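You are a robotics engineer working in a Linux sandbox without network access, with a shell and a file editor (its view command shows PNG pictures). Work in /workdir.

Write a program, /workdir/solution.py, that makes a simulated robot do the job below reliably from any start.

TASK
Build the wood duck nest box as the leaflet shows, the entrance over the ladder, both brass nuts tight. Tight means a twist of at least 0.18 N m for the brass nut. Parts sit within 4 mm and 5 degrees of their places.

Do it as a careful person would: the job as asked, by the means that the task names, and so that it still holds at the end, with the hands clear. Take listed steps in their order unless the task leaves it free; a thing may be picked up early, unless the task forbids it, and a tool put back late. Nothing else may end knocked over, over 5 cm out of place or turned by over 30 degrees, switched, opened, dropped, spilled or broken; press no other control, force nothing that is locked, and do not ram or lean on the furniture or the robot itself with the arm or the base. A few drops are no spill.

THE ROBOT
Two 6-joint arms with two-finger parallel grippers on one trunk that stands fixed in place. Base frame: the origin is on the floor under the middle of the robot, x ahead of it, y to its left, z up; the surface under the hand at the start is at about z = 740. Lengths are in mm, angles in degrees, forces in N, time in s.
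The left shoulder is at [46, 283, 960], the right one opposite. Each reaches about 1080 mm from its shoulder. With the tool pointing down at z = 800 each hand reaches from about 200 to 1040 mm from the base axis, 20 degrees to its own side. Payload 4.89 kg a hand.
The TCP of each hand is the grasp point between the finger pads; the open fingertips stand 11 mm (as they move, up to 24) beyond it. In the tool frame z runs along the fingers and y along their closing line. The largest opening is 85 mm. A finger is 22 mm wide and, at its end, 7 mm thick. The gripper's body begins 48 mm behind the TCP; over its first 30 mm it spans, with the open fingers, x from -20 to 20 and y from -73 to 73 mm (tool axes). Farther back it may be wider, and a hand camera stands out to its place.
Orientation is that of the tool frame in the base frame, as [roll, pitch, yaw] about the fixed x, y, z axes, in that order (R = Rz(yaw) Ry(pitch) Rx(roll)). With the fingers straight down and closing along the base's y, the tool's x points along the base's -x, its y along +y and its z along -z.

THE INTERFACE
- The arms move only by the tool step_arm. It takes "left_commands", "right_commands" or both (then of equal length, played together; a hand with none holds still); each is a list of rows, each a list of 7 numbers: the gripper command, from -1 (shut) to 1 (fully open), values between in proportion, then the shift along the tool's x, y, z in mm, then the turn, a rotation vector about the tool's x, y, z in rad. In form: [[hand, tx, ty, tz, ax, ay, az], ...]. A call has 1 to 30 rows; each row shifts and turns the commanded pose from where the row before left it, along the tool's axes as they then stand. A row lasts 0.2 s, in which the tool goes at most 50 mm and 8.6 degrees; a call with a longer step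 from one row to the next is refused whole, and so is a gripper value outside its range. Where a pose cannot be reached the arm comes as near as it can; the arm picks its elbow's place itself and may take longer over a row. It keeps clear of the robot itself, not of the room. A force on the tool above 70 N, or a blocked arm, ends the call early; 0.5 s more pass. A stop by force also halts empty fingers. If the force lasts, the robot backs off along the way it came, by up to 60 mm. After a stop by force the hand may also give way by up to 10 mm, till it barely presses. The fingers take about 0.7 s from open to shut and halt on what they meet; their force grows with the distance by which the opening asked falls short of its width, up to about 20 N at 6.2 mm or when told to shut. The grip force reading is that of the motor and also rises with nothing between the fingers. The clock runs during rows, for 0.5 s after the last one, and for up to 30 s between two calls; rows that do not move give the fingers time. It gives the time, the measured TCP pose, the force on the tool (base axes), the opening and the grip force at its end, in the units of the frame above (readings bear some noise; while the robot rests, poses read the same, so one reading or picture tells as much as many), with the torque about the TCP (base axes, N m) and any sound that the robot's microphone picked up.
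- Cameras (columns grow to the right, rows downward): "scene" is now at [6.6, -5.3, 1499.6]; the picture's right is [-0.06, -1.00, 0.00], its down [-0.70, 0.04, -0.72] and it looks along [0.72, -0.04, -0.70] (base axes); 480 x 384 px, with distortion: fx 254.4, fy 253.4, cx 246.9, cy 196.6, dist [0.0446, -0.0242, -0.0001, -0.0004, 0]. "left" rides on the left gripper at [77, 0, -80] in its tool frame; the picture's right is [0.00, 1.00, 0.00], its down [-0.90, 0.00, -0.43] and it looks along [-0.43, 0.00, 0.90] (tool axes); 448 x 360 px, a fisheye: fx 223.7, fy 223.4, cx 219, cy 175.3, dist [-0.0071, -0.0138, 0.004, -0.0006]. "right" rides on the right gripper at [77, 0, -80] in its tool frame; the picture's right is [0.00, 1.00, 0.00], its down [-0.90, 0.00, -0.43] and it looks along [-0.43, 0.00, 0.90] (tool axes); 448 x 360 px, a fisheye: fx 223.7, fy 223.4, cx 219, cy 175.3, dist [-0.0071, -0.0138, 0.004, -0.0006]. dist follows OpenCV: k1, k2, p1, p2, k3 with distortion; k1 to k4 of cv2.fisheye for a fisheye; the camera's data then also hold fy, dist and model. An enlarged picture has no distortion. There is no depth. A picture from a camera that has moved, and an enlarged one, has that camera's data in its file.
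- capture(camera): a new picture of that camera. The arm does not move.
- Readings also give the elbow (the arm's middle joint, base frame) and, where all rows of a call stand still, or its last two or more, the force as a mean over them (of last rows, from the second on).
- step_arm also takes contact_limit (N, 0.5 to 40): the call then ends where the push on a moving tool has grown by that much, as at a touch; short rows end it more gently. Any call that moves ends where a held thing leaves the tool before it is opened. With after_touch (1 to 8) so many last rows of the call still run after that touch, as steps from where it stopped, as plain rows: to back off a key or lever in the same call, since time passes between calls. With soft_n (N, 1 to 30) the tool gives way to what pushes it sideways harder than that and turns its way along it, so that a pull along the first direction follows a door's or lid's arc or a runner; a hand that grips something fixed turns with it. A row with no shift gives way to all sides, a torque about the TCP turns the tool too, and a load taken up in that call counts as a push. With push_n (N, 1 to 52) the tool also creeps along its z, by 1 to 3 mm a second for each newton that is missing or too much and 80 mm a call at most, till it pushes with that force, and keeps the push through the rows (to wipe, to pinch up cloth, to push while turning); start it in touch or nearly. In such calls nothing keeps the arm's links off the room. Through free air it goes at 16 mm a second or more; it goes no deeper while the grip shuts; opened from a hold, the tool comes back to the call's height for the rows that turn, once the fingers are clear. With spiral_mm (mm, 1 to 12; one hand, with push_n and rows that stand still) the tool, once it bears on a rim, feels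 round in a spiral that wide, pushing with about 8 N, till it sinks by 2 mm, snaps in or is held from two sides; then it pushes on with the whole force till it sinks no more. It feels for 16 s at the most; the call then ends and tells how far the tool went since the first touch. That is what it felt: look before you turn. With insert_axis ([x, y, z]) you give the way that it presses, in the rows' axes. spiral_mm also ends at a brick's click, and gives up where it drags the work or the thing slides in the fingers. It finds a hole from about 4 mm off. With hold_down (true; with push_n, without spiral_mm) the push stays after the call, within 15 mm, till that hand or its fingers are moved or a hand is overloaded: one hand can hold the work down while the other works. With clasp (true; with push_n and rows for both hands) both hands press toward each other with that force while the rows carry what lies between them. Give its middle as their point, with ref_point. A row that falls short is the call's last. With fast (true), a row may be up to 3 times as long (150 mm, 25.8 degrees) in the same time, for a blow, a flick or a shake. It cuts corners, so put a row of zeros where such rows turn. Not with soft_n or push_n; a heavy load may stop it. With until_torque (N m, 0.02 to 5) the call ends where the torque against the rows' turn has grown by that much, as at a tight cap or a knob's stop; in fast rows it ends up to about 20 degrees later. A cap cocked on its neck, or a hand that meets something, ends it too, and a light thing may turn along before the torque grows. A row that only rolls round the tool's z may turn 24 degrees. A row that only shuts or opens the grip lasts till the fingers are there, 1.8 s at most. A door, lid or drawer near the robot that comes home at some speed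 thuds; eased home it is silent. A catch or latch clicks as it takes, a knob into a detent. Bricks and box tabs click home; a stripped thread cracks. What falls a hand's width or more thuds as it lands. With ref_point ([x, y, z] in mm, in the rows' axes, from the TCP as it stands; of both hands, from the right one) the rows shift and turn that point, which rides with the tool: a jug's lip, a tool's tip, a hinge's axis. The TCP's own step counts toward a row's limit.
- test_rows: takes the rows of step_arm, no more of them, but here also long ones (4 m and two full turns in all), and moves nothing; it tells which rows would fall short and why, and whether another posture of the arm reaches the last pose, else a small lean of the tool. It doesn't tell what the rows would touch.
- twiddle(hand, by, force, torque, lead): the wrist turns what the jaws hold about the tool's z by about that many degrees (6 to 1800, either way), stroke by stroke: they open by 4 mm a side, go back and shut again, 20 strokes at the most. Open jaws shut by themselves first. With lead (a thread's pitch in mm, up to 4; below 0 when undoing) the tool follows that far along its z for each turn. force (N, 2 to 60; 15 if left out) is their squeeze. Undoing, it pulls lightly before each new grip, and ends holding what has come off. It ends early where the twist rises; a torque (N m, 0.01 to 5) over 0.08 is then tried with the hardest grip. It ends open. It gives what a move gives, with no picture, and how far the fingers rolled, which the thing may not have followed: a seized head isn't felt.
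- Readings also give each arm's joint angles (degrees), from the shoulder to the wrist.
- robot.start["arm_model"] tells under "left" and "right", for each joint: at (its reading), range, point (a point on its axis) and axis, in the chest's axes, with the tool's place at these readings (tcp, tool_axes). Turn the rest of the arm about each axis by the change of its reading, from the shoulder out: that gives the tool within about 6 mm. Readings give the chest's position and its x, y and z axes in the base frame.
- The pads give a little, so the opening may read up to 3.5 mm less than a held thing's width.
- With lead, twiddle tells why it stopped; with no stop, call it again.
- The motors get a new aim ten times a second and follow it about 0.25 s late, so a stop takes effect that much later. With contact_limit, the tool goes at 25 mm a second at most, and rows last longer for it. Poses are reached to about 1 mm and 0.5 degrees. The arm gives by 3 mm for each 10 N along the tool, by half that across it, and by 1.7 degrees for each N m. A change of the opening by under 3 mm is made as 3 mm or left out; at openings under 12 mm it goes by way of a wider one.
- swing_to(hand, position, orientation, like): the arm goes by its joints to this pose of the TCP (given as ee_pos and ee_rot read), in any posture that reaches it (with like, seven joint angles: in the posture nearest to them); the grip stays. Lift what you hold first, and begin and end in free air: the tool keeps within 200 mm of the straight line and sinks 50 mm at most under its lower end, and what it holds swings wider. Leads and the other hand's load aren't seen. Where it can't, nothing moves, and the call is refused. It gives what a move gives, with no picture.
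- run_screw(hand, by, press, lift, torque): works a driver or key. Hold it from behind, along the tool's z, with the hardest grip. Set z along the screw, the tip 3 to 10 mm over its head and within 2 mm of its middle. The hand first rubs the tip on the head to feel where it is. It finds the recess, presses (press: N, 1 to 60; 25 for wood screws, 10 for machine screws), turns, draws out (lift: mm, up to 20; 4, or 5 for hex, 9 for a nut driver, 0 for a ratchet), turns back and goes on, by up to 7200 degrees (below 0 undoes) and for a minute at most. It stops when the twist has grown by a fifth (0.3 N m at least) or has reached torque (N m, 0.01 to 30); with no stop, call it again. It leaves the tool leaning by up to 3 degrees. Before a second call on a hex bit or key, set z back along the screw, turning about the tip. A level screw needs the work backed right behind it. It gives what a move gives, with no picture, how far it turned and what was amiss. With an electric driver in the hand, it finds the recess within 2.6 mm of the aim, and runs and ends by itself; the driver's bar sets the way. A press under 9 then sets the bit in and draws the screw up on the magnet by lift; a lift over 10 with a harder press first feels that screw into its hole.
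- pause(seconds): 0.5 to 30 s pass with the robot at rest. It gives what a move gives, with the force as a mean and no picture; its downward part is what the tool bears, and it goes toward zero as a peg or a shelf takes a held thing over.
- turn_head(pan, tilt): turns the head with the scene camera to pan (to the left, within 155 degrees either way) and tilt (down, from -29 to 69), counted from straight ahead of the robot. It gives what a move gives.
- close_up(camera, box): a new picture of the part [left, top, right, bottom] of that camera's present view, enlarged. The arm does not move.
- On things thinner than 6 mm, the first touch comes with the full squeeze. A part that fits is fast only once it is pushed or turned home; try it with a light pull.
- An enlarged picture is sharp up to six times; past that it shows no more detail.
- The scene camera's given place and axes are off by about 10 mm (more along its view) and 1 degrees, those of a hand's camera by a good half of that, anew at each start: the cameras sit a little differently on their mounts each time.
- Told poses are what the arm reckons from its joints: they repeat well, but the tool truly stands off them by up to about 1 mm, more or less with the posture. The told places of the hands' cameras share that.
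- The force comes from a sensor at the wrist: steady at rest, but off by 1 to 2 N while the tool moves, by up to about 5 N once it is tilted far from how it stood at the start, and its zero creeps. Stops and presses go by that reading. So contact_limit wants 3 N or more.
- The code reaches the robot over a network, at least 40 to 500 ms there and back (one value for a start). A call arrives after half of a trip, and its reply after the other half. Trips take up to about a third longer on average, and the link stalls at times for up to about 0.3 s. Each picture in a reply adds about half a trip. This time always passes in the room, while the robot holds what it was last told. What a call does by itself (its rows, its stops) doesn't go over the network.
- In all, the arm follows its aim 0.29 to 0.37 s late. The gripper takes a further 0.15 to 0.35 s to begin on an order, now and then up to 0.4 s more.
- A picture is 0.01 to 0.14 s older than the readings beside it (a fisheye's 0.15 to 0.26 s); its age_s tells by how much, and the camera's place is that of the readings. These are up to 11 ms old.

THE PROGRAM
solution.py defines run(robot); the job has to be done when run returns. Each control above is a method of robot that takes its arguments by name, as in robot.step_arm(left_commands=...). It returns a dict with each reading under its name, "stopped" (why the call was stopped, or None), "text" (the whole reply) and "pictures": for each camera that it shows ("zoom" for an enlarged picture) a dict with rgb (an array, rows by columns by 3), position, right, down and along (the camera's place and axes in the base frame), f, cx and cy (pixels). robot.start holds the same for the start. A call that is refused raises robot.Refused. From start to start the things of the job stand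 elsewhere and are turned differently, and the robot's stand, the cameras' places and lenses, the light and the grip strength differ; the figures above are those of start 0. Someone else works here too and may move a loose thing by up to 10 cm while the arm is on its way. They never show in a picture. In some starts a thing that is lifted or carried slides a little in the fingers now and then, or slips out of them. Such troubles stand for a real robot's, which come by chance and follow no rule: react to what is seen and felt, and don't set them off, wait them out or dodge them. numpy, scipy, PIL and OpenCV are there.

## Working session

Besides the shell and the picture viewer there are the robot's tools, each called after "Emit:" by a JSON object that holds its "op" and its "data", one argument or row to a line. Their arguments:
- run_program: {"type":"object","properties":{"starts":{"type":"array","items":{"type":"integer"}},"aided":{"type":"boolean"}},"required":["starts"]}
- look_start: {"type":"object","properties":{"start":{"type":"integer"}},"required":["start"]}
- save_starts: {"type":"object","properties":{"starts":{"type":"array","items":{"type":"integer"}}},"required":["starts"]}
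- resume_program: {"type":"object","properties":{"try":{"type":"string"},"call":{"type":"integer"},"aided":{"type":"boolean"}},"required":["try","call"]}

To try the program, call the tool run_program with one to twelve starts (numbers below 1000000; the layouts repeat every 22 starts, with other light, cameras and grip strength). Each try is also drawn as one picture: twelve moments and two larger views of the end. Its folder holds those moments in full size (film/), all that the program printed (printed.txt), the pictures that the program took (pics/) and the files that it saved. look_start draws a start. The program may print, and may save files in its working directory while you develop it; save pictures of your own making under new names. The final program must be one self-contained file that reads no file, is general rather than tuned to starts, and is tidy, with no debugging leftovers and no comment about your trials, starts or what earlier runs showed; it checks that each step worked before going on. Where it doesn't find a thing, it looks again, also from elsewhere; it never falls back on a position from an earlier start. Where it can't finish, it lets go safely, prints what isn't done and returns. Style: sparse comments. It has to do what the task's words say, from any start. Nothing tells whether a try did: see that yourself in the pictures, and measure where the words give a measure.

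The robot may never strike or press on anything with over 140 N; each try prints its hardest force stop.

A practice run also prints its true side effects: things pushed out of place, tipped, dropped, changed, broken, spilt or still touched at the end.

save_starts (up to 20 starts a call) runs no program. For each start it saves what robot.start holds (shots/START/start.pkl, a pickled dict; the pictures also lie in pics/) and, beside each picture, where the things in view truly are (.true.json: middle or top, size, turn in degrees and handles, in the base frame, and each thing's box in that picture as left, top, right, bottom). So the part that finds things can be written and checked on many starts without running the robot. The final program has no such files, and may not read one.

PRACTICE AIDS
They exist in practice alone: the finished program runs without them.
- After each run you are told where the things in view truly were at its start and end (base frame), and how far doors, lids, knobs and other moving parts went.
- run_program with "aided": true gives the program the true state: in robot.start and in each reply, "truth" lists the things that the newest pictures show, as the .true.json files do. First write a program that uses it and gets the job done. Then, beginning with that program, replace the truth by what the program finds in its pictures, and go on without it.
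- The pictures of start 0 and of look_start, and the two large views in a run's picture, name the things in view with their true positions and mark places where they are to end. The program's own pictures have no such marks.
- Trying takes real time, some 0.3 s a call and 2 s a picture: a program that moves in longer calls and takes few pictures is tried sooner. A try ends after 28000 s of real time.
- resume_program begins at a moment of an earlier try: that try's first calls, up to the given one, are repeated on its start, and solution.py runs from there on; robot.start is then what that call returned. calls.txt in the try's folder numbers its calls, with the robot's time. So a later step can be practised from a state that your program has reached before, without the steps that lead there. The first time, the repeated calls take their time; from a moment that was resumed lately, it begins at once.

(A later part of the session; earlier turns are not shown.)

```bash
cd /workdir; cat src/c_vision.py src/d_finding.py
```

```text
# ---------------------------------------------------------------- pictures and model fitting

FRAME = np.array([p for p in itertools.product(np.linspace(-1, 1, 5), repeat=3) if np.isin(p, (-1, 1)).sum() > 1])


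class Camera:
    """pose is the error of the camera's mount, grey the table's colour as it sees it."""

    def __init__(self, name):
        self.name, self.pose, self.grey = name, np.eye(4), None
        self.spread = [10, 10, 12, 1, 1, 1] if name == "scene" else [4, 4, 5, 0.5, 0.5, 0.5]


class View:
    def __init__(self, picture, camera, gap=85.0):
        self.camera, self.rgb = camera, picture["rgb"]
        self.model = picture.get("model", "pinhole")
        self.dist = picture.get("dist")
        self.focal = np.array([picture["f"], picture.get("fy", picture["f"])])
        self.centre = np.array([picture["cx"], picture["cy"]])
        axes = np.array([picture["right"], picture["down"], picture["along"]]).T
        self.told = frame(Rotation.from_matrix(axes).as_matrix(), picture["position"])
        self.tool = self.told @ inv(CAMERA)
        self.own = [] if camera.name == "scene" else [Body("gripper", fingers_shape(gap), self.tool)]

    @property
    def pose(self):
        return self.told @ self.camera.pose

    def pixels(self, P):
        k = self.dist
        if self.model == "fisheye":
            r = np.maximum(np.hypot(P[..., 0], P[..., 1]), 1e-6)
            t = np.arctan2(r, P[..., 2])
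            u = t * t
            scale = t * (1 + u * (k[0] + u * (k[1] + u * (k[2] + u * k[3])))) / r
            return self.centre + self.focal * P[..., :2] * np.where(t < 1.4, scale, 1e3)[..., None]
        xy = P[..., :2] / np.maximum(P[..., 2:], 1e-3)
        if self.model == "radial":
            u = np.minimum((xy ** 2).sum(-1, keepdims=True), 2.0)
            x, y = xy[..., :1], xy[..., 1:]
            xy = xy * (1 + u * (k[0] + u * (k[1] + u * k[4]))) + np.concatenate(
                [2 * k[2] * x * y + k[3] * (u + 2 * x * x), k[2] * (u + 2 * y * y) + 2 * k[3] * x * y], -1)
        return self.centre + self.focal * xy

    def project(self, P):
        return self.pixels(apply(inv(self.pose), P))

    def inside(self, uv, margin=3):
        h, w = self.rgb.shape[:2]
        ok = (uv >= margin).all(-1) & (uv[..., 0] < w - margin) & (uv[..., 1] < h - margin)
        if self.model == "fisheye":
            ok &= np.linalg.norm(uv - self.centre, axis=-1) < 216 - margin
        return ok

    def hidden(self, P, bodies, slack=0.7):
        """Which points have one of the bodies between them and the camera."""
        out, eye = np.zeros(len(P), bool), self.pose[:3, 3]
        for body in list(bodies) + self.own:
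            for pose, half in zip(body.pose @ body.shape.poses, body.shape.halves - slack):
                start = (P - pose[:3, 3]) @ pose[:3, :3]
                ray = (eye - pose[:3, 3]) @ pose[:3, :3] - start
                ray = 1 / np.where(np.abs(ray) < 1e-6, 1e-6, ray)
                a, b = (-half - start) * ray, (half - start) * ray
                enter, leave = np.minimum(a, b).max(1), np.maximum(a, b).min(1)
                out |= (enter < leave) & (leave > 0) & (enter < 1)
        return out

    def covered(self, uv, bodies):
        """Which pixels lie on or right beside one of the bodies."""
        mask = np.zeros(self.rgb.shape[:2], np.uint8)
        for body in list(bodies) + self.own:
            for pose, half in zip(inv(self.pose) @ body.pose @ body.shape.poses, body.shape.halves):
                P = apply(pose, FRAME * half)
                P = P[P[:, 2] > np.maximum(5, 0.22 * np.hypot(P[:, 0], P[:, 1]))]
                if len(P) > 2:
                    cv2.fillConvexPoly(mask, cv2.convexHull(np.round(self.pixels(P)).astype(np.int32)), 1)
        uv = uv.astype(np.float32)
        return cv2.remap(cv2.dilate(mask, np.ones((3, 3))), uv[..., 0], uv[..., 1], cv2.INTER_NEAREST) > 0

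    def tones(self):
        return cv2.GaussianBlur(np.log(self.rgb.astype(np.float32) + 25), (0, 0), 0.7)

    def sample(self, uv):
        uv = uv.astype(np.float32)
        return cv2.remap(self.tones, uv[..., 0], uv[..., 1], cv2.INTER_LINEAR, borderMode=cv2.BORDER_REPLICATE)


def edge_points(view, body, others, spacing=6.0):
    """Points on the body's edges that the view should show, with the edges' directions (body axes)."""
    edges = body.shape.edges
    size = np.linalg.norm(edges[:, 1] - edges[:, 0], axis=1)
    fine = np.maximum(1, np.round(size / 1.2)).astype(int)
    which = np.repeat(np.arange(len(edges)), fine)
    part = (np.arange(len(which)) - np.repeat(np.cumsum(fine) - fine, fine) + 0.5) / fine[which]
    step = (edges[:, 1] - edges[:, 0])[which]
    P = edges[which, 0] + part[:, None] * step
    uv = view.project(apply(body.pose, P))
    run = np.linalg.norm(view.project(apply(body.pose, P + step / fine[which, None])) - uv, axis=1)
    run = np.where(view.inside(uv, 5), np.minimum(run, spacing), 0)
    clear = (np.minimum(part, 1 - part) * size[which] > 1.2) | (size[which] < 6.5)
    keep = (np.diff(np.floor(np.cumsum(run) / spacing), prepend=0) > 0) & clear
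    P, step = P[keep], step[keep]
    seen = ~view.hidden(apply(body.pose, P), [body] + [b for b in others if b is not body])
    return P[seen], unit(step[seen])


def edge_geometry(view, pose, P, D):
    """Pixels, image normals and the gradient of the offset along the normal (camera axes)."""
    M = inv(view.pose) @ pose
    Q = apply(M, P)
    uv = view.pixels(Q)
    J = np.stack([(view.pixels(Q + 0.1 * e) - uv) * 10 for e in np.eye(3)], -1)
    along = unit(np.einsum("nij,nj->ni", J, D @ M[:3, :3].T))
    normal = np.c_[-along[:, 1], along[:, 0]]
    return M, Q, uv, normal, np.einsum("ni,nij->nj", normal, J)


def edge_search(view, uv, normal, reach):
    """Offset (pixels) and strength of the likeliest colour step along each normal."""
    n = int(min(reach.max(), 45)) + 2
    s = np.arange(-n, n + 1.0)
    line = uv[:, None] + s[:, None] * normal[:, None]
    along = np.c_[normal[:, 1], -normal[:, 0]][:, None]
    tones = sum(view.sample(line + k * along) for k in (-2, 0, 2)) / 3
    slope = np.linalg.norm(tones[:, 2:] - tones[:, :-2], axis=2)
    left, mid, right = slope[:, :-2], slope[:, 1:-1], slope[:, 2:]
    s = s[2:-2]
    worth = np.sqrt(np.minimum(mid, 0.5)) * np.exp(-(s / reach[:, None]) ** 2)
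    worth *= (mid >= left) & (mid > right) & (np.abs(s) <= reach[:, None])
    rows, best = np.arange(len(uv)), worth.argmax(1)
    left, mid, right = left[rows, best], mid[rows, best], right[rows, best]
    offset = s[best] + np.clip(0.5 * (right - left) / np.maximum(2 * mid - left - right, 1e-6), -0.5, 0.5)
    return offset, np.where(worth[rows, best] > 0, mid, 0)


def fit(views, loose, others=(), reach=6.0):
    """Moves bodies (and camera mounts) till their edges lie on those in the views.

    loose maps each body or camera to its six prior spreads (mm, degrees; own axes).
    Returns for each body the share of its edge points that were found, and their number.
    """
    keys, first = list(loose), [k.pose for k in loose]
    spread = np.maximum(np.concatenate(list(loose.values())), 1e-4)
    bodies = [k for k in keys if isinstance(k, Body)]
    everything = bodies + [b for b in others if b not in bodies]
    moved = np.zeros(len(spread))
    reaches = [reach * 0.6 ** k for k in range(9) if reach * 0.6 ** k > 1.2] + [1.0, 1.0]
    for turn, span in enumerate(reaches):
        if turn in (0, len(reaches) - 2):
            points = [(v, b, *edge_points(v, b, everything)) for v in views for b in bodies]
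            points = [p for p in points if len(p[2])]
        matches = []
        for view, body, P, D in points:
            _, _, uv, normal, slope = edge_geometry(view, body.pose, P, D)
            window = np.maximum(span * np.linalg.norm(slope, axis=1), 2.5)
            offset, strength = edge_search(view, uv, normal, window)
            matches.append((uv + offset[:, None] * normal, np.clip((strength - 0.03) / 0.12, 0, 1), window))
        for softness in (0.5, 0.35, 0.25):
            H, b = np.diag(spread ** -2.0), -moved / spread ** 2
            found = {body: [0, 0] for body in bodies}
            for (view, body, P, D), (target, trust, window) in zip(points, matches):
                M, Q, uv, normal, slope = edge_geometry(view, body.pose, P, D)
                error = ((target - uv) * normal).sum(1)
                weight = trust / (1 + (error / (softness * window)) ** 2) ** 2 / (0.6 * window) ** 2
                own = slope @ M[:3, :3]
                J = np.zeros((len(P), len(spread)))
                k = 6 * keys.index(body)
                J[:, k:k + 6] = np.c_[own, np.radians(np.cross(P, own))]
                if view.camera in loose:
                    k = 6 * keys.index(view.camera)
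                    J[:, k:k + 6] = -np.c_[slope, np.radians(np.cross(Q, slope))]
                H += J.T @ (J * weight[:, None])
                b += J.T @ (weight * error)
                close = np.abs(error) < np.maximum(1.2, 0.6 * np.linalg.norm(slope, axis=1))
                found[body][0] += int((close & (trust > 0.25)).sum())
                found[body][1] += len(P)
            moved += np.linalg.solve(H, b)
            for k, key in enumerate(keys):
                key.pose = first[k] @ twist(moved[6 * k:6 * k + 6])
    return {body: (hits / max(count, 1), count) for body, (hits, count) in found.items()}


def steps(extent, step):
    n = int(extent / step + 0.5)
    return np.arange(-n, n + 1) * step


def sweep(view, body, others=(), **ranges):
    """Moves the body to the best of a grid of poses (x, y, z, roll, pitch, yaw; own axes)."""
    P, D = edge_points(view, body, others)
    if len(P) < 8:
        return 0.0
    P, D = P[::len(P) // 300 + 1], D[::len(P) // 300 + 1]
    x, y, z, roll, pitch, yaw = (ranges.get(k, [0.0]) for k in ("x", "y", "z", "roll", "pitch", "yaw"))
    moves = np.array(list(itertools.product(x, y, z)), float)
    grain = max([np.diff(v)[0] for v in (x, y, z) if len(v) > 1], default=1.0)
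    slope = edge_geometry(view, body.pose, P, D)[4]
    blur = max(0.8, 0.45 * grain * np.median(np.linalg.norm(slope, axis=1)))
    gx, gy = (cv2.Sobel(view.tones, cv2.CV_32F, k, 1 - k, scale=0.25) for k in (1, 0))
    tensor = np.stack([(gx * gx).sum(2), (gx * gy).sum(2), (gy * gy).sum(2)], -1)
    size = np.sqrt(tensor[..., 0] + tensor[..., 2]) + 1e-6
    tensor = cv2.GaussianBlur(tensor * (np.clip((size - 0.04) / 0.25, 0, 1) / size ** 2)[..., None], (0, 0), blur)
    best, start = -1.0, body.pose
    for turn in itertools.product(roll, pitch, yaw):
        turned = twist(np.r_[0, 0, 0, turn])
        n = edge_geometry(view, start @ turned, P, D)[3]
        form = np.c_[n[:, 0] ** 2, 2 * n[:, 0] * n[:, 1], n[:, 1] ** 2] * 1.3 - (0.3, 0, 0.3)
        for chunk in np.array_split(moves, len(moves) // 400 + 1):
            uv = view.project(apply(start, apply(turned, P) + chunk[:, None])).astype(np.float32)
            score = (cv2.remap(tensor, uv[..., 0], uv[..., 1], cv2.INTER_LINEAR) * form).sum(2).mean(1)
            if score.max() > best:
                best, body.pose = score.max(), start @ shift(*chunk[score.argmax()]) @ turned
    return float(best)


def calibrate(views, body, spread, extent=24):
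    """Finds the body in each view of one camera, and from the differences the camera's mount."""
    camera, start, seen = views[0].camera, body.pose, []
    for view in views:
        body.pose = start
        sweep(view, body, x=steps(extent, 3), y=steps(extent, 3), z=steps(7, 7))
        sweep(view, body, x=steps(3, 1.5), y=steps(3, 1.5), z=steps(6, 3), yaw=steps(1.6, 0.8))
        if fit([view], {body: [5, 5, 5, 1, 1, 1]}, reach=3.5)[body][0] > 0.65:
            seen.append((view, inv(view.pose) @ body.pose))
    body.pose = start
    if len(seen) < 2:
        raise Failed(f"the {camera.name} camera does not show the {body.name} clearly")
    prior = np.maximum(np.r_[spread, camera.spread], 1e-3)

    def misfit(v):
        errors = [untwist(inv(start @ twist(v[:6])) @ view.told @ twist(v[6:]) @ local) for view, local in seen]
        return np.r_[(np.array(errors) / [1, 1, 1, 0.4, 0.4, 0.2]).ravel(), v / prior]

    v = least_squares(misfit, np.zeros(12), x_scale=prior).x
    body.pose, camera.pose = start @ twist(v[:6]), twist(v[6:])
    fit([view for view, _ in seen], {body: spread, camera: camera.spread}, reach=2.5)


# ---------------------------------------------------------------- finding things by their colour

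# Ranges of red over green, green over blue and brightness (logarithms), counted from the table's.
COLOURS = {
    "table": ((-0.06, 0.07), (-0.06, 0.09), (-1.2, 0.18)),
    "paper": ((-0.12, 0.02), (-0.14, 0.05), (0.15, 2.0)),
    "cedar": ((0.21, 0.8), (0.2, 1.3), (-2.0, 0.45)),
    "green": ((-0.45, -0.07), (0.1, 0.7), (-2.0, 0.2)),
    "pale": ((-0.08, 0.2), (0.07, 0.42), (-0.05, 2.0)),
    "brass": ((-0.08, 0.28), (0.38, 1.8), (-0.6, 0.7)),
}
CELL, LEAFLET = 3.0, 440.0


def hues(view, uv):
    t = view.sample(uv)
    return np.stack([t[..., 0] - t[..., 1], t[..., 1] - t[..., 2], t[..., 1]], -1)


def coloured(view, uv, colour):
    low, high = np.array(COLOURS[colour]).T
    c = hues(view, uv) - view.camera.grey
    return ((c > low) & (c < high)).all(-1)


def grid(area, z, cell=CELL):
    x, y = np.meshgrid(np.arange(area[0], area[1], cell), np.arange(area[2], area[3], cell))
    return np.stack([x, y, np.full_like(x, z)], -1)


def learn_grey(views, area):
    """The commonest dull colour on the table is the table's."""
    seen = []
    for view in views:
        uv = view.project(grid(area, TABLE, 8.0))
        seen.append(hues(view, uv)[view.inside(uv)])
    c = np.concatenate(seen)
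    c = c[(np.abs(c[:, :2] - 0.09) < 0.2).all(1) & (c[:, 2] > 4.3)]
    tries = c[::len(c) // 60 + 1]
    grey = max(tries, key=lambda g: (np.abs(c - g) < (0.03, 0.03, 0.15)).all(1).sum())
    views[0].camera.grey = np.median(c[(np.abs(c - grey) < (0.05, 0.05, 0.3)).all(1)], axis=0)


def chart(views, P, colour, others):
    """For a grid of points: 1 where the colour shows, -1 where another does, 0 where nothing is seen."""
    total, count = np.zeros(P.shape[:2]), np.zeros(P.shape[:2])
    for view in views:
        uv = view.project(P)
        seen = view.inside(uv) & ~view.covered(uv, others)
        total += seen * np.where(coloured(view, uv, colour), 1, -1)
        count += seen
    return (total / np.maximum(count, 1)).astype(np.float32)


def blobs(views, area, kind, others, count=3):
    """The likeliest poses on the table for a flat thing of that kind, with their scores."""
    a, b = kind.half
    margin = math.hypot(a, b) + 15
    P = grid(np.add(area, (-margin, margin, -margin, margin)), TABLE + kind.level)
    image = chart(views, P, kind.colour, others)
    x, y = np.meshgrid(*[steps(margin, CELL)] * 2)
    yaws = [0.0] if kind.period == 0 else np.arange(0, 90 if a == b else 180, 5.0)
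    scores = []
    for yaw in yaws:
        c, s = math.cos(math.radians(yaw)), math.sin(math.radians(yaw))
        out = np.maximum(np.abs(c * x + s * y) - a, np.abs(c * y - s * x) - b) if kind.period else np.hypot(x, y) - a
        core, ring = out < -1, (out > 3) & (out < 14)
        scores.append(cv2.filter2D(image, -1, (core / core.sum() - ring / ring.sum()).astype(np.float32) / 2))
    score, which = np.max(scores, 0), np.argmax(scores, 0)
    score[(P[..., 0] < area[0]) | (P[..., 0] > area[1]) | (P[..., 1] < area[2]) | (P[..., 1] > area[3])] = 0
    found = []
    while len(found) < count and score.max() > 0.2:
        at = np.unravel_index(score.argmax(), score.shape)
        found.append((flat(*P[at][:2], TABLE, yaws[which[at]]), float(score[at])))
        score[np.linalg.norm(P - P[at], axis=-1) < 1.6 * b] = 0
    return found


LYING = [8, 8, 0, 0, 0, 4]


def settle(views, body, others, extent, turn):
    """Fits a body that lies flat near its present pose; gives the share of its edges found and their number."""
    view = max(views, key=lambda v: len(edge_points(v, body, others)[0]))
    if extent > 3:
        sweep(view, body, others, x=steps(extent, 2), y=steps(extent, 2), yaw=steps(turn, 1.5))
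    return fit(views, {body: np.multiply(LYING, [1, 1, 1, 1, 1, turn > 0])}, others, reach=3.5)[body]


def borne_out(views, body, others):
    """Whether a fair part of the body is seen to hide the table, and it cuts into nothing else."""
    a, b = body.kind.half
    P = apply(body.pose, grid((-0.7 * a, 0.71 * a, -0.7 * b, 0.71 * b), body.kind.level, 0.2 * b))
    bare = chart(views, P, "table", others)
    solids = Boxes.join([Boxes.of(other.shape, other.pose) for other in others])
    return ((bare < 0).mean() > max(0.25, 2 * (bare > 0).mean())
            and Boxes.of(body.shape, body.pose[None]).distance(solids)[0] > -3)


def find(views, area, kind, others):
    """The body of that kind that is best borne out by colour and edges, or None."""
    best, merit = None, 0.0
    candidates = blobs(views, area, kind, others)
    for pose, score in candidates:
        if score < 0.7 * candidates[0][1]:
            break
        for turn in range(0, kind.period or 1, 90 if kind.half[0] == kind.half[1] else 180):
            body = Body(kind.name, kind.shape, pose @ rot("z", turn), kind)
            share, count = settle(views, body, others, kind.half[1] / 8 + 5, 4.5 * (kind.period > 0))
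            if share > 0.55 and count > 12 and share + score > merit and borne_out(views, body, others):
                best, merit = body, share + score
    return best


def longest_run(values):
    """Start and end of the stretch with the greatest sum."""
    total = np.r_[0, np.cumsum(values)]
    end = int((total - np.minimum.accumulate(total)).argmax())
    return int(total[:end + 1].argmin()), end - 1


def find_table(views, area, others):
    """The table top's bounds: near, far, right, left."""
    P = grid(area, TABLE)
    image = chart(views, P, "table", others)
    right, left = longest_run(image[:, image.shape[1] // 3:2 * image.shape[1] // 3].sum(1))
    near, far = longest_run(image[right:left + 1].sum(0))
    return P[0, near, 0], P[0, far, 0], P[right, 0, 1], P[left, 0, 1]


def find_leaflet(views, area, others):
    """A block behind the leaflet's lower edge, or None."""
    P = grid(area, TABLE)
    paper = (chart(views, P, "paper", others) > 0).astype(np.uint8)
    paper = cv2.morphologyEx(cv2.morphologyEx(paper, cv2.MORPH_CLOSE, np.ones((5, 5))), cv2.MORPH_OPEN, np.ones((5, 5)))
    outlines = cv2.findContours(paper, cv2.RETR_EXTERNAL, cv2.CHAIN_APPROX_SIMPLE)[0]
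    outline = max(outlines, key=cv2.contourArea, default=None)
    if outline is None or cv2.contourArea(outline) * CELL ** 2 < 5000:
        return None
    hull = cv2.approxPolyDP(cv2.convexHull(outline), 2.5, True)[:, 0]
    corners = P[hull[:, 1], hull[:, 0]]
    a, b = max(zip(corners, np.roll(corners, 1, axis=0)), key=lambda e: e[1][1] - e[0][1])
    pose = flat(*a, math.degrees(math.atan2(a[0] - b[0], b[1] - a[1])))
    Q = apply(inv(pose), P[outline[:, 0, 1], outline[:, 0, 0]])
    ends = Q[Q[:, 0] < 50, 1]
    unseen = max(6, LEAFLET - np.ptp(ends))
    return Body("leaflet", cuboid((-6, ends.min() - unseen, 0), (200, ends.max() + unseen, 330)), pose)
```

```bash
cd /workdir; cat src/e_arms.py src/f_rig.py src/g_grips.py
```

```text
# ---------------------------------------------------------------- the arms' reach and bulk

UPPER, FORE, INSET, WRIST, TOOL = 425.0, 392.0, 134.0, 100.0, 242.0
FAR = 40.0


def dot(a, b):
    return (a * b).sum(-1)


class Boxes:
    """Oriented boxes: centres (..., 3), axes (..., 3, 3) and half sizes (..., 3)."""

    def __init__(self, centre, axes, half):
        self.centre, self.axes, self.half = centre, axes, np.broadcast_to(half, centre.shape)

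    @classmethod
    def of(cls, shape, poses):
        M = poses[..., None, :, :] @ shape.poses
        return cls(M[..., :3, 3], M[..., :3, :3], shape.halves)

    @classmethod
    def join(cls, parts):
        return cls(np.concatenate([p.centre for p in parts], -2), np.concatenate([p.axes for p in parts], -3),
                   np.concatenate([p.half for p in parts], -2))

    def within(self, poses):
        """The same boxes in the axes of the poses, one pose for each set."""
        back = poses[:, None, :3, :3].transpose(0, 1, 3, 2)
        return Boxes((back @ (self.centre - poses[:, None, :3, 3])[..., None])[..., 0], back @ self.axes, self.half)

    def extent(self):
        return (np.abs(self.axes) @ self.half[..., None])[..., 0]

    def distance(self, fixed):
        """For each set of these boxes, a lower bound of its distance from the fixed ones (FAR at most)."""
        out, own, other = np.full(len(self.centre), FAR), self.extent(), fixed.extent()
        low, high = (self.centre - own).min(0), (self.centre + own).max(0)
        a, b = np.nonzero(((low[:, None] < fixed.centre + other + FAR)
                           & (high[:, None] > fixed.centre - other - FAR)).all(-1))
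        n, pair = np.nonzero((np.abs(self.centre[:, a] - fixed.centre[b]) < own[:, a] + other[b] + FAR).all(-1))
        a, b = a[pair], b[pair]
        A, ha, hb = self.axes[n, a].transpose(0, 2, 1), self.half[n, a], fixed.half[b]
        R, t = A @ fixed.axes[b], (A @ (fixed.centre[b] - self.centre[n, a])[..., None])[..., 0]
        size, p, q = np.abs(R), [1, 2, 0], [2, 0, 1]
        faces = np.c_[np.abs(t) - ha - dot(size, hb[:, None]),
                      np.abs((R * t[..., None]).sum(1)) - hb - (size * ha[..., None]).sum(1)]
        edges = (np.abs(t[:, q, None] * R[:, p] - t[:, p, None] * R[:, q])
                 - ha[:, p, None] * size[:, q] - ha[:, q, None] * size[:, p]
                 - hb[:, None, p] * size[:, :, q] - hb[:, None, q] * size[:, :, p])
        edges = np.where(size < 0.999, edges / np.sqrt(np.maximum(1 - R * R, 1e-4)), -1e3)
        np.minimum.at(out, n, np.maximum(faces.max(1, initial=-1e3), edges.max((1, 2), initial=-1e3)))
        return out


class Arm:
    """Closed-form kinematics; the right arm is the mirror image of the left."""

    def __init__(self, hand, start):
        model = start["arm_model"][hand]
        self.mirror = np.array([1.0, SIDE[hand], 1.0])
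        self.base = np.add(start["chest position"], model["point"][0])
        self.limits = np.delete(np.array(model["range"]), 2, axis=0)

    def joints(self, M):
        """Joint angles for tool poses, and the room left to the nearest limit (below 0: out of reach)."""
        x, z = M[..., :3, 0] * self.mirror, M[..., :3, 2] * self.mirror
        W = (M[..., :3, 3] - self.base) * self.mirror - TOOL * z
        a = np.arctan2(W[..., 1], W[..., 0]) + np.arcsin(INSET / np.maximum(np.hypot(W[..., 0], W[..., 1]), INSET))
        u = np.stack([np.cos(a), np.sin(a), 0 * a], -1)
        n = np.cross(UP, u)
        e = unit(np.cross(z, n))
        P = W - WRIST * e
        span = np.hypot(dot(P, u), P[..., 2])
        bend = np.arccos(np.clip((span ** 2 - UPPER ** 2 - FORE ** 2) / (2 * UPPER * FORE), -1, 1))
        lift = np.arctan2(dot(P, u), P[..., 2]) - np.arctan2(FORE * np.sin(bend), UPPER + FORE * np.cos(bend))
        q = np.degrees(np.stack([-a, lift, bend, lift + bend - np.arctan2(dot(e, u), e[..., 2]),
                                 np.arccos(np.clip(-dot(z, n), -1, 1)),
                                 np.arctan2(dot(np.cross(e, x), z), -dot(e, x))], -1))
        q[..., 3] = wrap(q[..., 3] - 13.5) + 103.5
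        room = np.minimum(q - self.limits[:, 0], self.limits[:, 1] - q).min(-1)
        return q, np.min([room, UPPER + FORE - span, 70 - np.abs(q[..., 4] - 90), span - 250], axis=0)

    def chain(self, q):
        q = np.radians(q)[..., None]
        u = np.concatenate([np.cos(q[..., 0, :]), -np.sin(q[..., 0, :]), 0 * q[..., 0, :]], -1)
        n, slope = np.cross(UP, u), np.cumsum(q[..., 1:4, :] * [[1], [1], [-1]], axis=-2) + [[0], [0], [np.pi / 2]]
        upper, fore, e = (np.sin(slope[..., k, :]) * u + np.cos(slope[..., k, :]) * UP for k in range(3))
        z = np.sin(q[..., 4, :]) * np.cross(n, e) - np.cos(q[..., 4, :]) * n
        x = np.sin(q[..., 5, :]) * np.cross(z, e) - np.cos(q[..., 5, :]) * e
        return [v * self.mirror for v in (n, upper, fore, e, z, x)]

    def tool(self, q):
        n, upper, fore, e, z, x = self.chain(q)
        M = np.zeros(q.shape[:-1] + (4, 4))
        tcp = self.base + UPPER * upper + FORE * fore - INSET * n + WRIST * e + TOOL * z
        M[..., :3, :], M[..., 3, 3] = np.stack([x, np.cross(z, x), z, tcp], -1), 1
        return M

    def links(self, q):
        n, upper, fore, e, z, _ = self.chain(q)
        elbow = self.base + UPPER * upper
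        end = elbow + FORE * fore
        bars = [(self.base - 138 * n, upper, n, -60, UPPER + 60, 62), (elbow, fore, n, -60, FORE, 50),
                (end, -n, fore, -60, INSET + 45, 44), (end - INSET * n, e, n, -62, WRIST + 45, 44),
                (end - INSET * n + WRIST * e, z, e, -62, 105, 42)]
        return Boxes(np.stack([p + d * (a + b) / 2 for p, d, _, a, b, _ in bars], -2),
                     np.stack([np.stack([d, s, np.cross(d, s)], -1) for _, d, s, *_ in bars], -3),
                     np.array([((b - a) / 2, r, r) for *_, a, b, r in bars]))


def shortest(graph, first, last):
    length, before = dijkstra(graph, indices=first, return_predecessors=True)
    if not np.isfinite(length[last]):
        return None
    nodes = [last]
    while nodes[0] != first:
        nodes.insert(0, before[nodes[0]])
    return nodes


def between(A, B, count):
    """Poses on the straight way from A to B, both included."""
    part = np.linspace(0, 1, count + 1)[:, None] if np.isscalar(count) else np.asarray(count)[:, None]
    v, M = untwist(inv(A) @ B), np.tile(np.eye(4), (len(part), 1, 1))
    M[:, :3, :3], M[:, :3, 3] = Rotation.from_rotvec(np.radians(v[3:]) * part).as_matrix(), v[:3] * part
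    return A @ M


def strides(poses):
    """Shift (mm) and turn (rotation vector, rad) from each pose to the next, in the tool's axes."""
    back = poses[:-1, :3, :3].transpose(0, 2, 1)
    return np.c_[(back @ np.diff(poses[:, :3, 3], axis=0)[..., None])[..., 0],
                 Rotation.from_matrix(back @ poses[1:, :3, :3]).as_rotvec()]


def paced(poses, step=45.0, turn=8.0):
    """Picks one pose for each row from a fine path, easing in and out."""
    v = strides(poses)
    effort = np.r_[0, np.cumsum(np.maximum(np.linalg.norm(v[:, :3], axis=1) / step,
                                           np.degrees(np.linalg.norm(v[:, 3:], axis=1)) / turn) + 1e-9)]
    count = math.ceil(effort[-1] + 0.9)
    speed = np.minimum(np.minimum(np.arange(count), np.arange(count)[::-1]) + 0.55, 1)
    at = np.interp(np.cumsum(speed) / speed.sum() * effort[-1], effort, np.arange(len(poses)))
    index = np.minimum(at.astype(int), len(poses) - 2)
    return np.array([between(poses[i], poses[i + 1], [t - i])[0] for i, t in zip(index, at)])


# ---------------------------------------------------------------- moving and looking

class Lost(Failed):
    """The part is no longer in the hand."""


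class Rig:
    """The robot, with what is known of the things around it and in its hands."""

    def __init__(self, robot):
        self.robot, self.start, self.state = robot, robot.start, robot.start
        self.arms = {h: Arm(h, robot.start) for h in HANDS}
        self.cameras = {name: Camera(name) for name in HANDS + ("scene",)}
        self.opening = dict.fromkeys(HANDS, 85.0)
        self.held = dict.fromkeys(HANDS)
        self.table = Body("table", solid(600, 900, -60, 0), shift(1100, 0, TABLE))
        self.things = []

    def call(self, name, **arguments):
        try:
            self.state = getattr(self.robot, name)(**arguments)
        except self.robot.Refused as why:
            raise Failed(f"{name} was refused: {why}") from why
        for hand in HANDS:
            if self.held[hand]:
                body, grip = self.held[hand]
                body.pose = self.tool(hand) @ inv(grip)
        return self.state["stopped"]

    def tool(self, hand):
        turn = Rotation.from_euler("xyz", self.state[f"{hand}_ee_rot"], degrees=True)
        return frame(turn.as_matrix(), self.state[f"{hand}_ee_pos"])

    def gap(self, hand):
        return self.state.get(f"{hand}_finger_gap")

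    def force(self, hand):
        return np.array(self.state.get(f"{hand}_mean force", self.state[f"{hand}_wrist_force"]))

    # -- planning

    def bulk(self, hand, poses, gap, load=None):
        arm = self.arms[hand]
        parts = [arm.links(arm.joints(poses)[0]), Boxes.of(HAND_BODY + fingers_shape(gap), poses)]
        return Boxes.join(parts + ([Boxes.of(load[0].shape, poses @ inv(load[1]))] if load else []))

    def obstacles(self, without=(), other_than=None):
        """The table and the things on it; with other_than, also the other arm."""
        parts = [Boxes.of(b.shape, b.pose) for b in [self.table] + self.things if b not in without]
        if other_than:
            hand = HANDS[other_than == "left"]
            parts.append(self.bulk(hand, self.tool(hand), self.gap(hand)))
        return Boxes.join(parts)

    def clearance(self, hand, poses, gap, obstacles, load=None):
        chunks = np.array_split(poses, len(poses) // 250 + 1)
        return np.concatenate([self.bulk(hand, c, gap, load).distance(obstacles) for c in chunks if len(c)] or [[]])

    def route(self, hand, start, goal, gap, load, obstacles):
        """A fine path of tool poses that keeps clear of the obstacles, or None."""
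        arm = self.arms[hand]
        ends, room = arm.joints(np.array([start, goal]))
        if room[1] < 0:
            return None
        stations = np.array([
            shift(*(unit((arm.base - M[:3, 3]) * (1, 1, 0)) * pull + (0, side, up))) @ M
            for M in arm.tool(np.linspace(*ends, 3)) for up in (0, 50, 120, 220, 330, 450)
            for pull in (0, 90, 200, 330) for side in (0, 130 * arm.mirror[1])]
            + [M @ shift(z=-back) for M in (start, goal) for back in (50, 100, 180)])
        q, room = arm.joints(stations)
        q = np.r_[ends, q[room > 3]]
        poses = arm.tool(q)
        free = self.clearance(hand, poses, gap, obstacles, load)
        if free[1] < 0:
            return None
        keep = np.r_[True, True, free[2:] > 22]
        q, tcp = q[keep], poses[keep, :3, 3]
        cost = np.maximum(np.linalg.norm(tcp[:, None] - tcp, axis=2) / 45, np.abs(q[:, None] - q).max(2) / 8) + 1.0
        legs = {}
        for _ in range(1200):
            nodes = shortest(cost, 0, 1)
            if nodes is None:
                break
            for i, j in zip(nodes, nodes[1:]):
                if (i, j) not in legs:
                    path = arm.tool(np.linspace(q[i], q[j], int(cost[i, j] * 3)))
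                    away = np.linalg.norm(path[:, None, :3, 3] - tcp[:2], axis=2)
                    needed = np.minimum((free[:2] - 1.5 + 0.15 * np.maximum(away - 45, 0)).min(1), 20)
                    if (self.clearance(hand, path, gap, obstacles, load) < needed).any():
                        cost[i, j] = np.inf
                        cost[:, [i, j]] += 0.15
                        break
                    legs[i, j] = path
            else:
                return [legs[leg] for leg in zip(nodes, nodes[1:])]
        return None

    # -- moving

    def play(self, hand, poses, opening=None, rest=0, **options):
        """Sends the tool through the poses, one a row; gives the reason if it was stopped."""
        if opening is not None:
            self.opening[hand] = opening
        moves = np.r_[strides(np.r_[[self.tool(hand)], poses]), np.zeros((rest, 6))]
        rows = [[self.opening[hand] / 42.5 - 1, *map(float, move)] for move in moves]
        for k in range(0, len(rows), 30):
            stopped = self.call("step_arm", **{f"{hand}_commands": rows[k:k + 30]}, **options)
            if self.held[hand] and (self.gap(hand) < 4 or "left the tool" in str(stopped)):
                body, self.held[hand] = self.held[hand][0], None
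                raise Lost(f"the {body.name} slipped out of the {hand} hand")
            if stopped:
                return stopped
        return None

    def straight(self, start, goal, step=30.0):
        return paced(between(start, goal, 1), step, step / 5.5)

    def line(self, hand, goal, step=30.0, **options):
        return self.play(hand, self.straight(self.tool(hand), goal, step), **options)

    def go(self, hand, goal, opening=None, by=(), rest=1):
        """Moves straight through the poses in by, then round all obstacles to the goal."""
        start, poses = self.tool(hand), []
        for pose in by:
            poses.append(self.straight(start, pose))
            start = pose
        load = self.held[hand]
        obstacles = self.obstacles([load[0]] if load else [], hand)
        legs = self.route(hand, start, goal, opening or self.gap(hand), load, obstacles)
        if legs is None:
            raise Failed(f"no clear way for the {hand} arm")
        poses += [paced(leg) for leg in legs]
        stopped = self.play(hand, np.concatenate(poses), opening, rest)
        if stopped:
            raise Failed(f"the {hand} arm was stopped on its way: {stopped}")

    def grip(self, hand, opening):
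        self.opening[hand] = opening
        self.call("step_arm", **{f"{hand}_commands": [[opening / 42.5 - 1, 0, 0, 0, 0, 0, 0]]})
        return self.gap(hand)

    # -- looking

    def look(self, name, box=None):
        """A picture from that camera, or of a part of its view."""
        reply = self.robot.capture(camera=name) if box is None else self.robot.close_up(camera=name, box=box)
        return View(reply["pictures"]["zoom" if box else name], self.cameras[name], self.gap(name))

    def look_at(self, name, points):
        view = self.expected(name)
        size, uv = np.array(view.rgb.shape[1::-1]), view.project(points)
        low, high = np.clip([uv.min(0) - 6, uv.max(0) + 6], 0, size)
        half = np.clip((high - low) / 2, 30, 125)
        middle = np.clip((low + high) / 2, half, size - half)
        return self.look(name, [int(v) for v in np.r_[middle - half, middle + half]])

    def expected(self, name, tool=None):
        """The geometry of that camera's whole view, now or with the tool at that pose."""
        view = View(self.start["pictures"][name], self.cameras[name], self.gap(name))
        if name in HANDS:
            view.own[0].pose = self.tool(name) if tool is None else tool
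            view.told = view.own[0].pose @ CAMERA
        return view


# ---------------------------------------------------------------- ways to hold the parts

# poses: the tool's, in the part's axes; width: the part's, between the pads; opening: that of the approach
Grips = collections.namedtuple("Grips", "poses costs width opening")
HOVER = 55.0
Plan = collections.namedtuple("Plan", "hand grip goal")


def in_sight(grip, marks):
    x, _, z = apply(inv(grip), marks).T
    return ((x > 22) & (x - 77 < 0.29 * (z + 80))).any()


def pinches(shape, width, opening, lowest, spots, tilts, yaws=(0, 180), marks=None):
    """Grips at the spots along x, with the fingertips down to lowest; best where the camera sees a mark."""
    poses, costs = [], []
    for x, yaw, tilt in itertools.product(spots, yaws, tilts):
        lean = math.radians(tilt)
        pose = (flat(x, 0, lowest + 6 * math.cos(lean) + 11 * abs(math.sin(lean)), yaw) @ rot("y", tilt) @ DOWN
                @ shift(z=6 - fingertip(width)))
        poses.append(pose)
        costs.append((x / 45) ** 2 + (marks is not None and not in_sight(pose, marks)) * 2.0)
    poses = np.array(poses)
    free = Boxes.of(fingers_shape(opening) + HAND_BODY, poses).distance(Boxes.of(shape, np.eye(4))) > 1
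    return Grips(poses[free], np.array(costs)[free], width, opening)


def both_ends(x, z):
    return [(-x, 0, z), (x, 0, z)]


WALL_GRIPS = pinches(WALL_BOARD, THICK, 30, HEIGHT - 29, steps(66, 11), steps(42, 7), marks=both_ends(106, HEIGHT))
TOP_GRIPS = pinches(TOP_BOARD, THICK, 30, 35, steps(45, 3), steps(42, 7), marks=both_ends(106, 55))
LADDER_GRIPS = pinches(LADDER.shape, 50, 66, 2.5, steps(75, 15), steps(60, 5), marks=[(-100, 0, 9)])
PLUMB_GRIPS = pinches(STANDING, 18, 64, 176, [0], steps(30, 10))
ROOF_GRIPS = pinches(ROOF.shape, 20, 38, 14.5, steps(40, 10), steps(42, 7), marks=both_ends(WALL + 6, 12))
BATTEN_GRIPS = pinches(BATTEN.shape, 44, 60, 2, steps(40, 10), steps(35, 7), marks=both_ends(WALL + 6, 12))
NUT_GRIPS = pinches(NUT.shape, 28, 42, 2, [0], steps(40, 5), range(0, 360, 15))
UPRIGHT_GRIPS = pinches(NUT.shape, 28, 46, 2, [0], [0], range(0, 360, 15))
RIM_GRIPS = pinches(board(HEIGHT / 2, False, True), THICK, 34, 22, steps(60, 20), steps(45, 15))
FLOOR_GRIPS = RIM_GRIPS._replace(
    poses=np.concatenate([flat(x, 0, PLATE, 90) @ RIM_GRIPS.poses for x in (-WALL, WALL)]),
    costs=np.tile(RIM_GRIPS.costs, 2))
```

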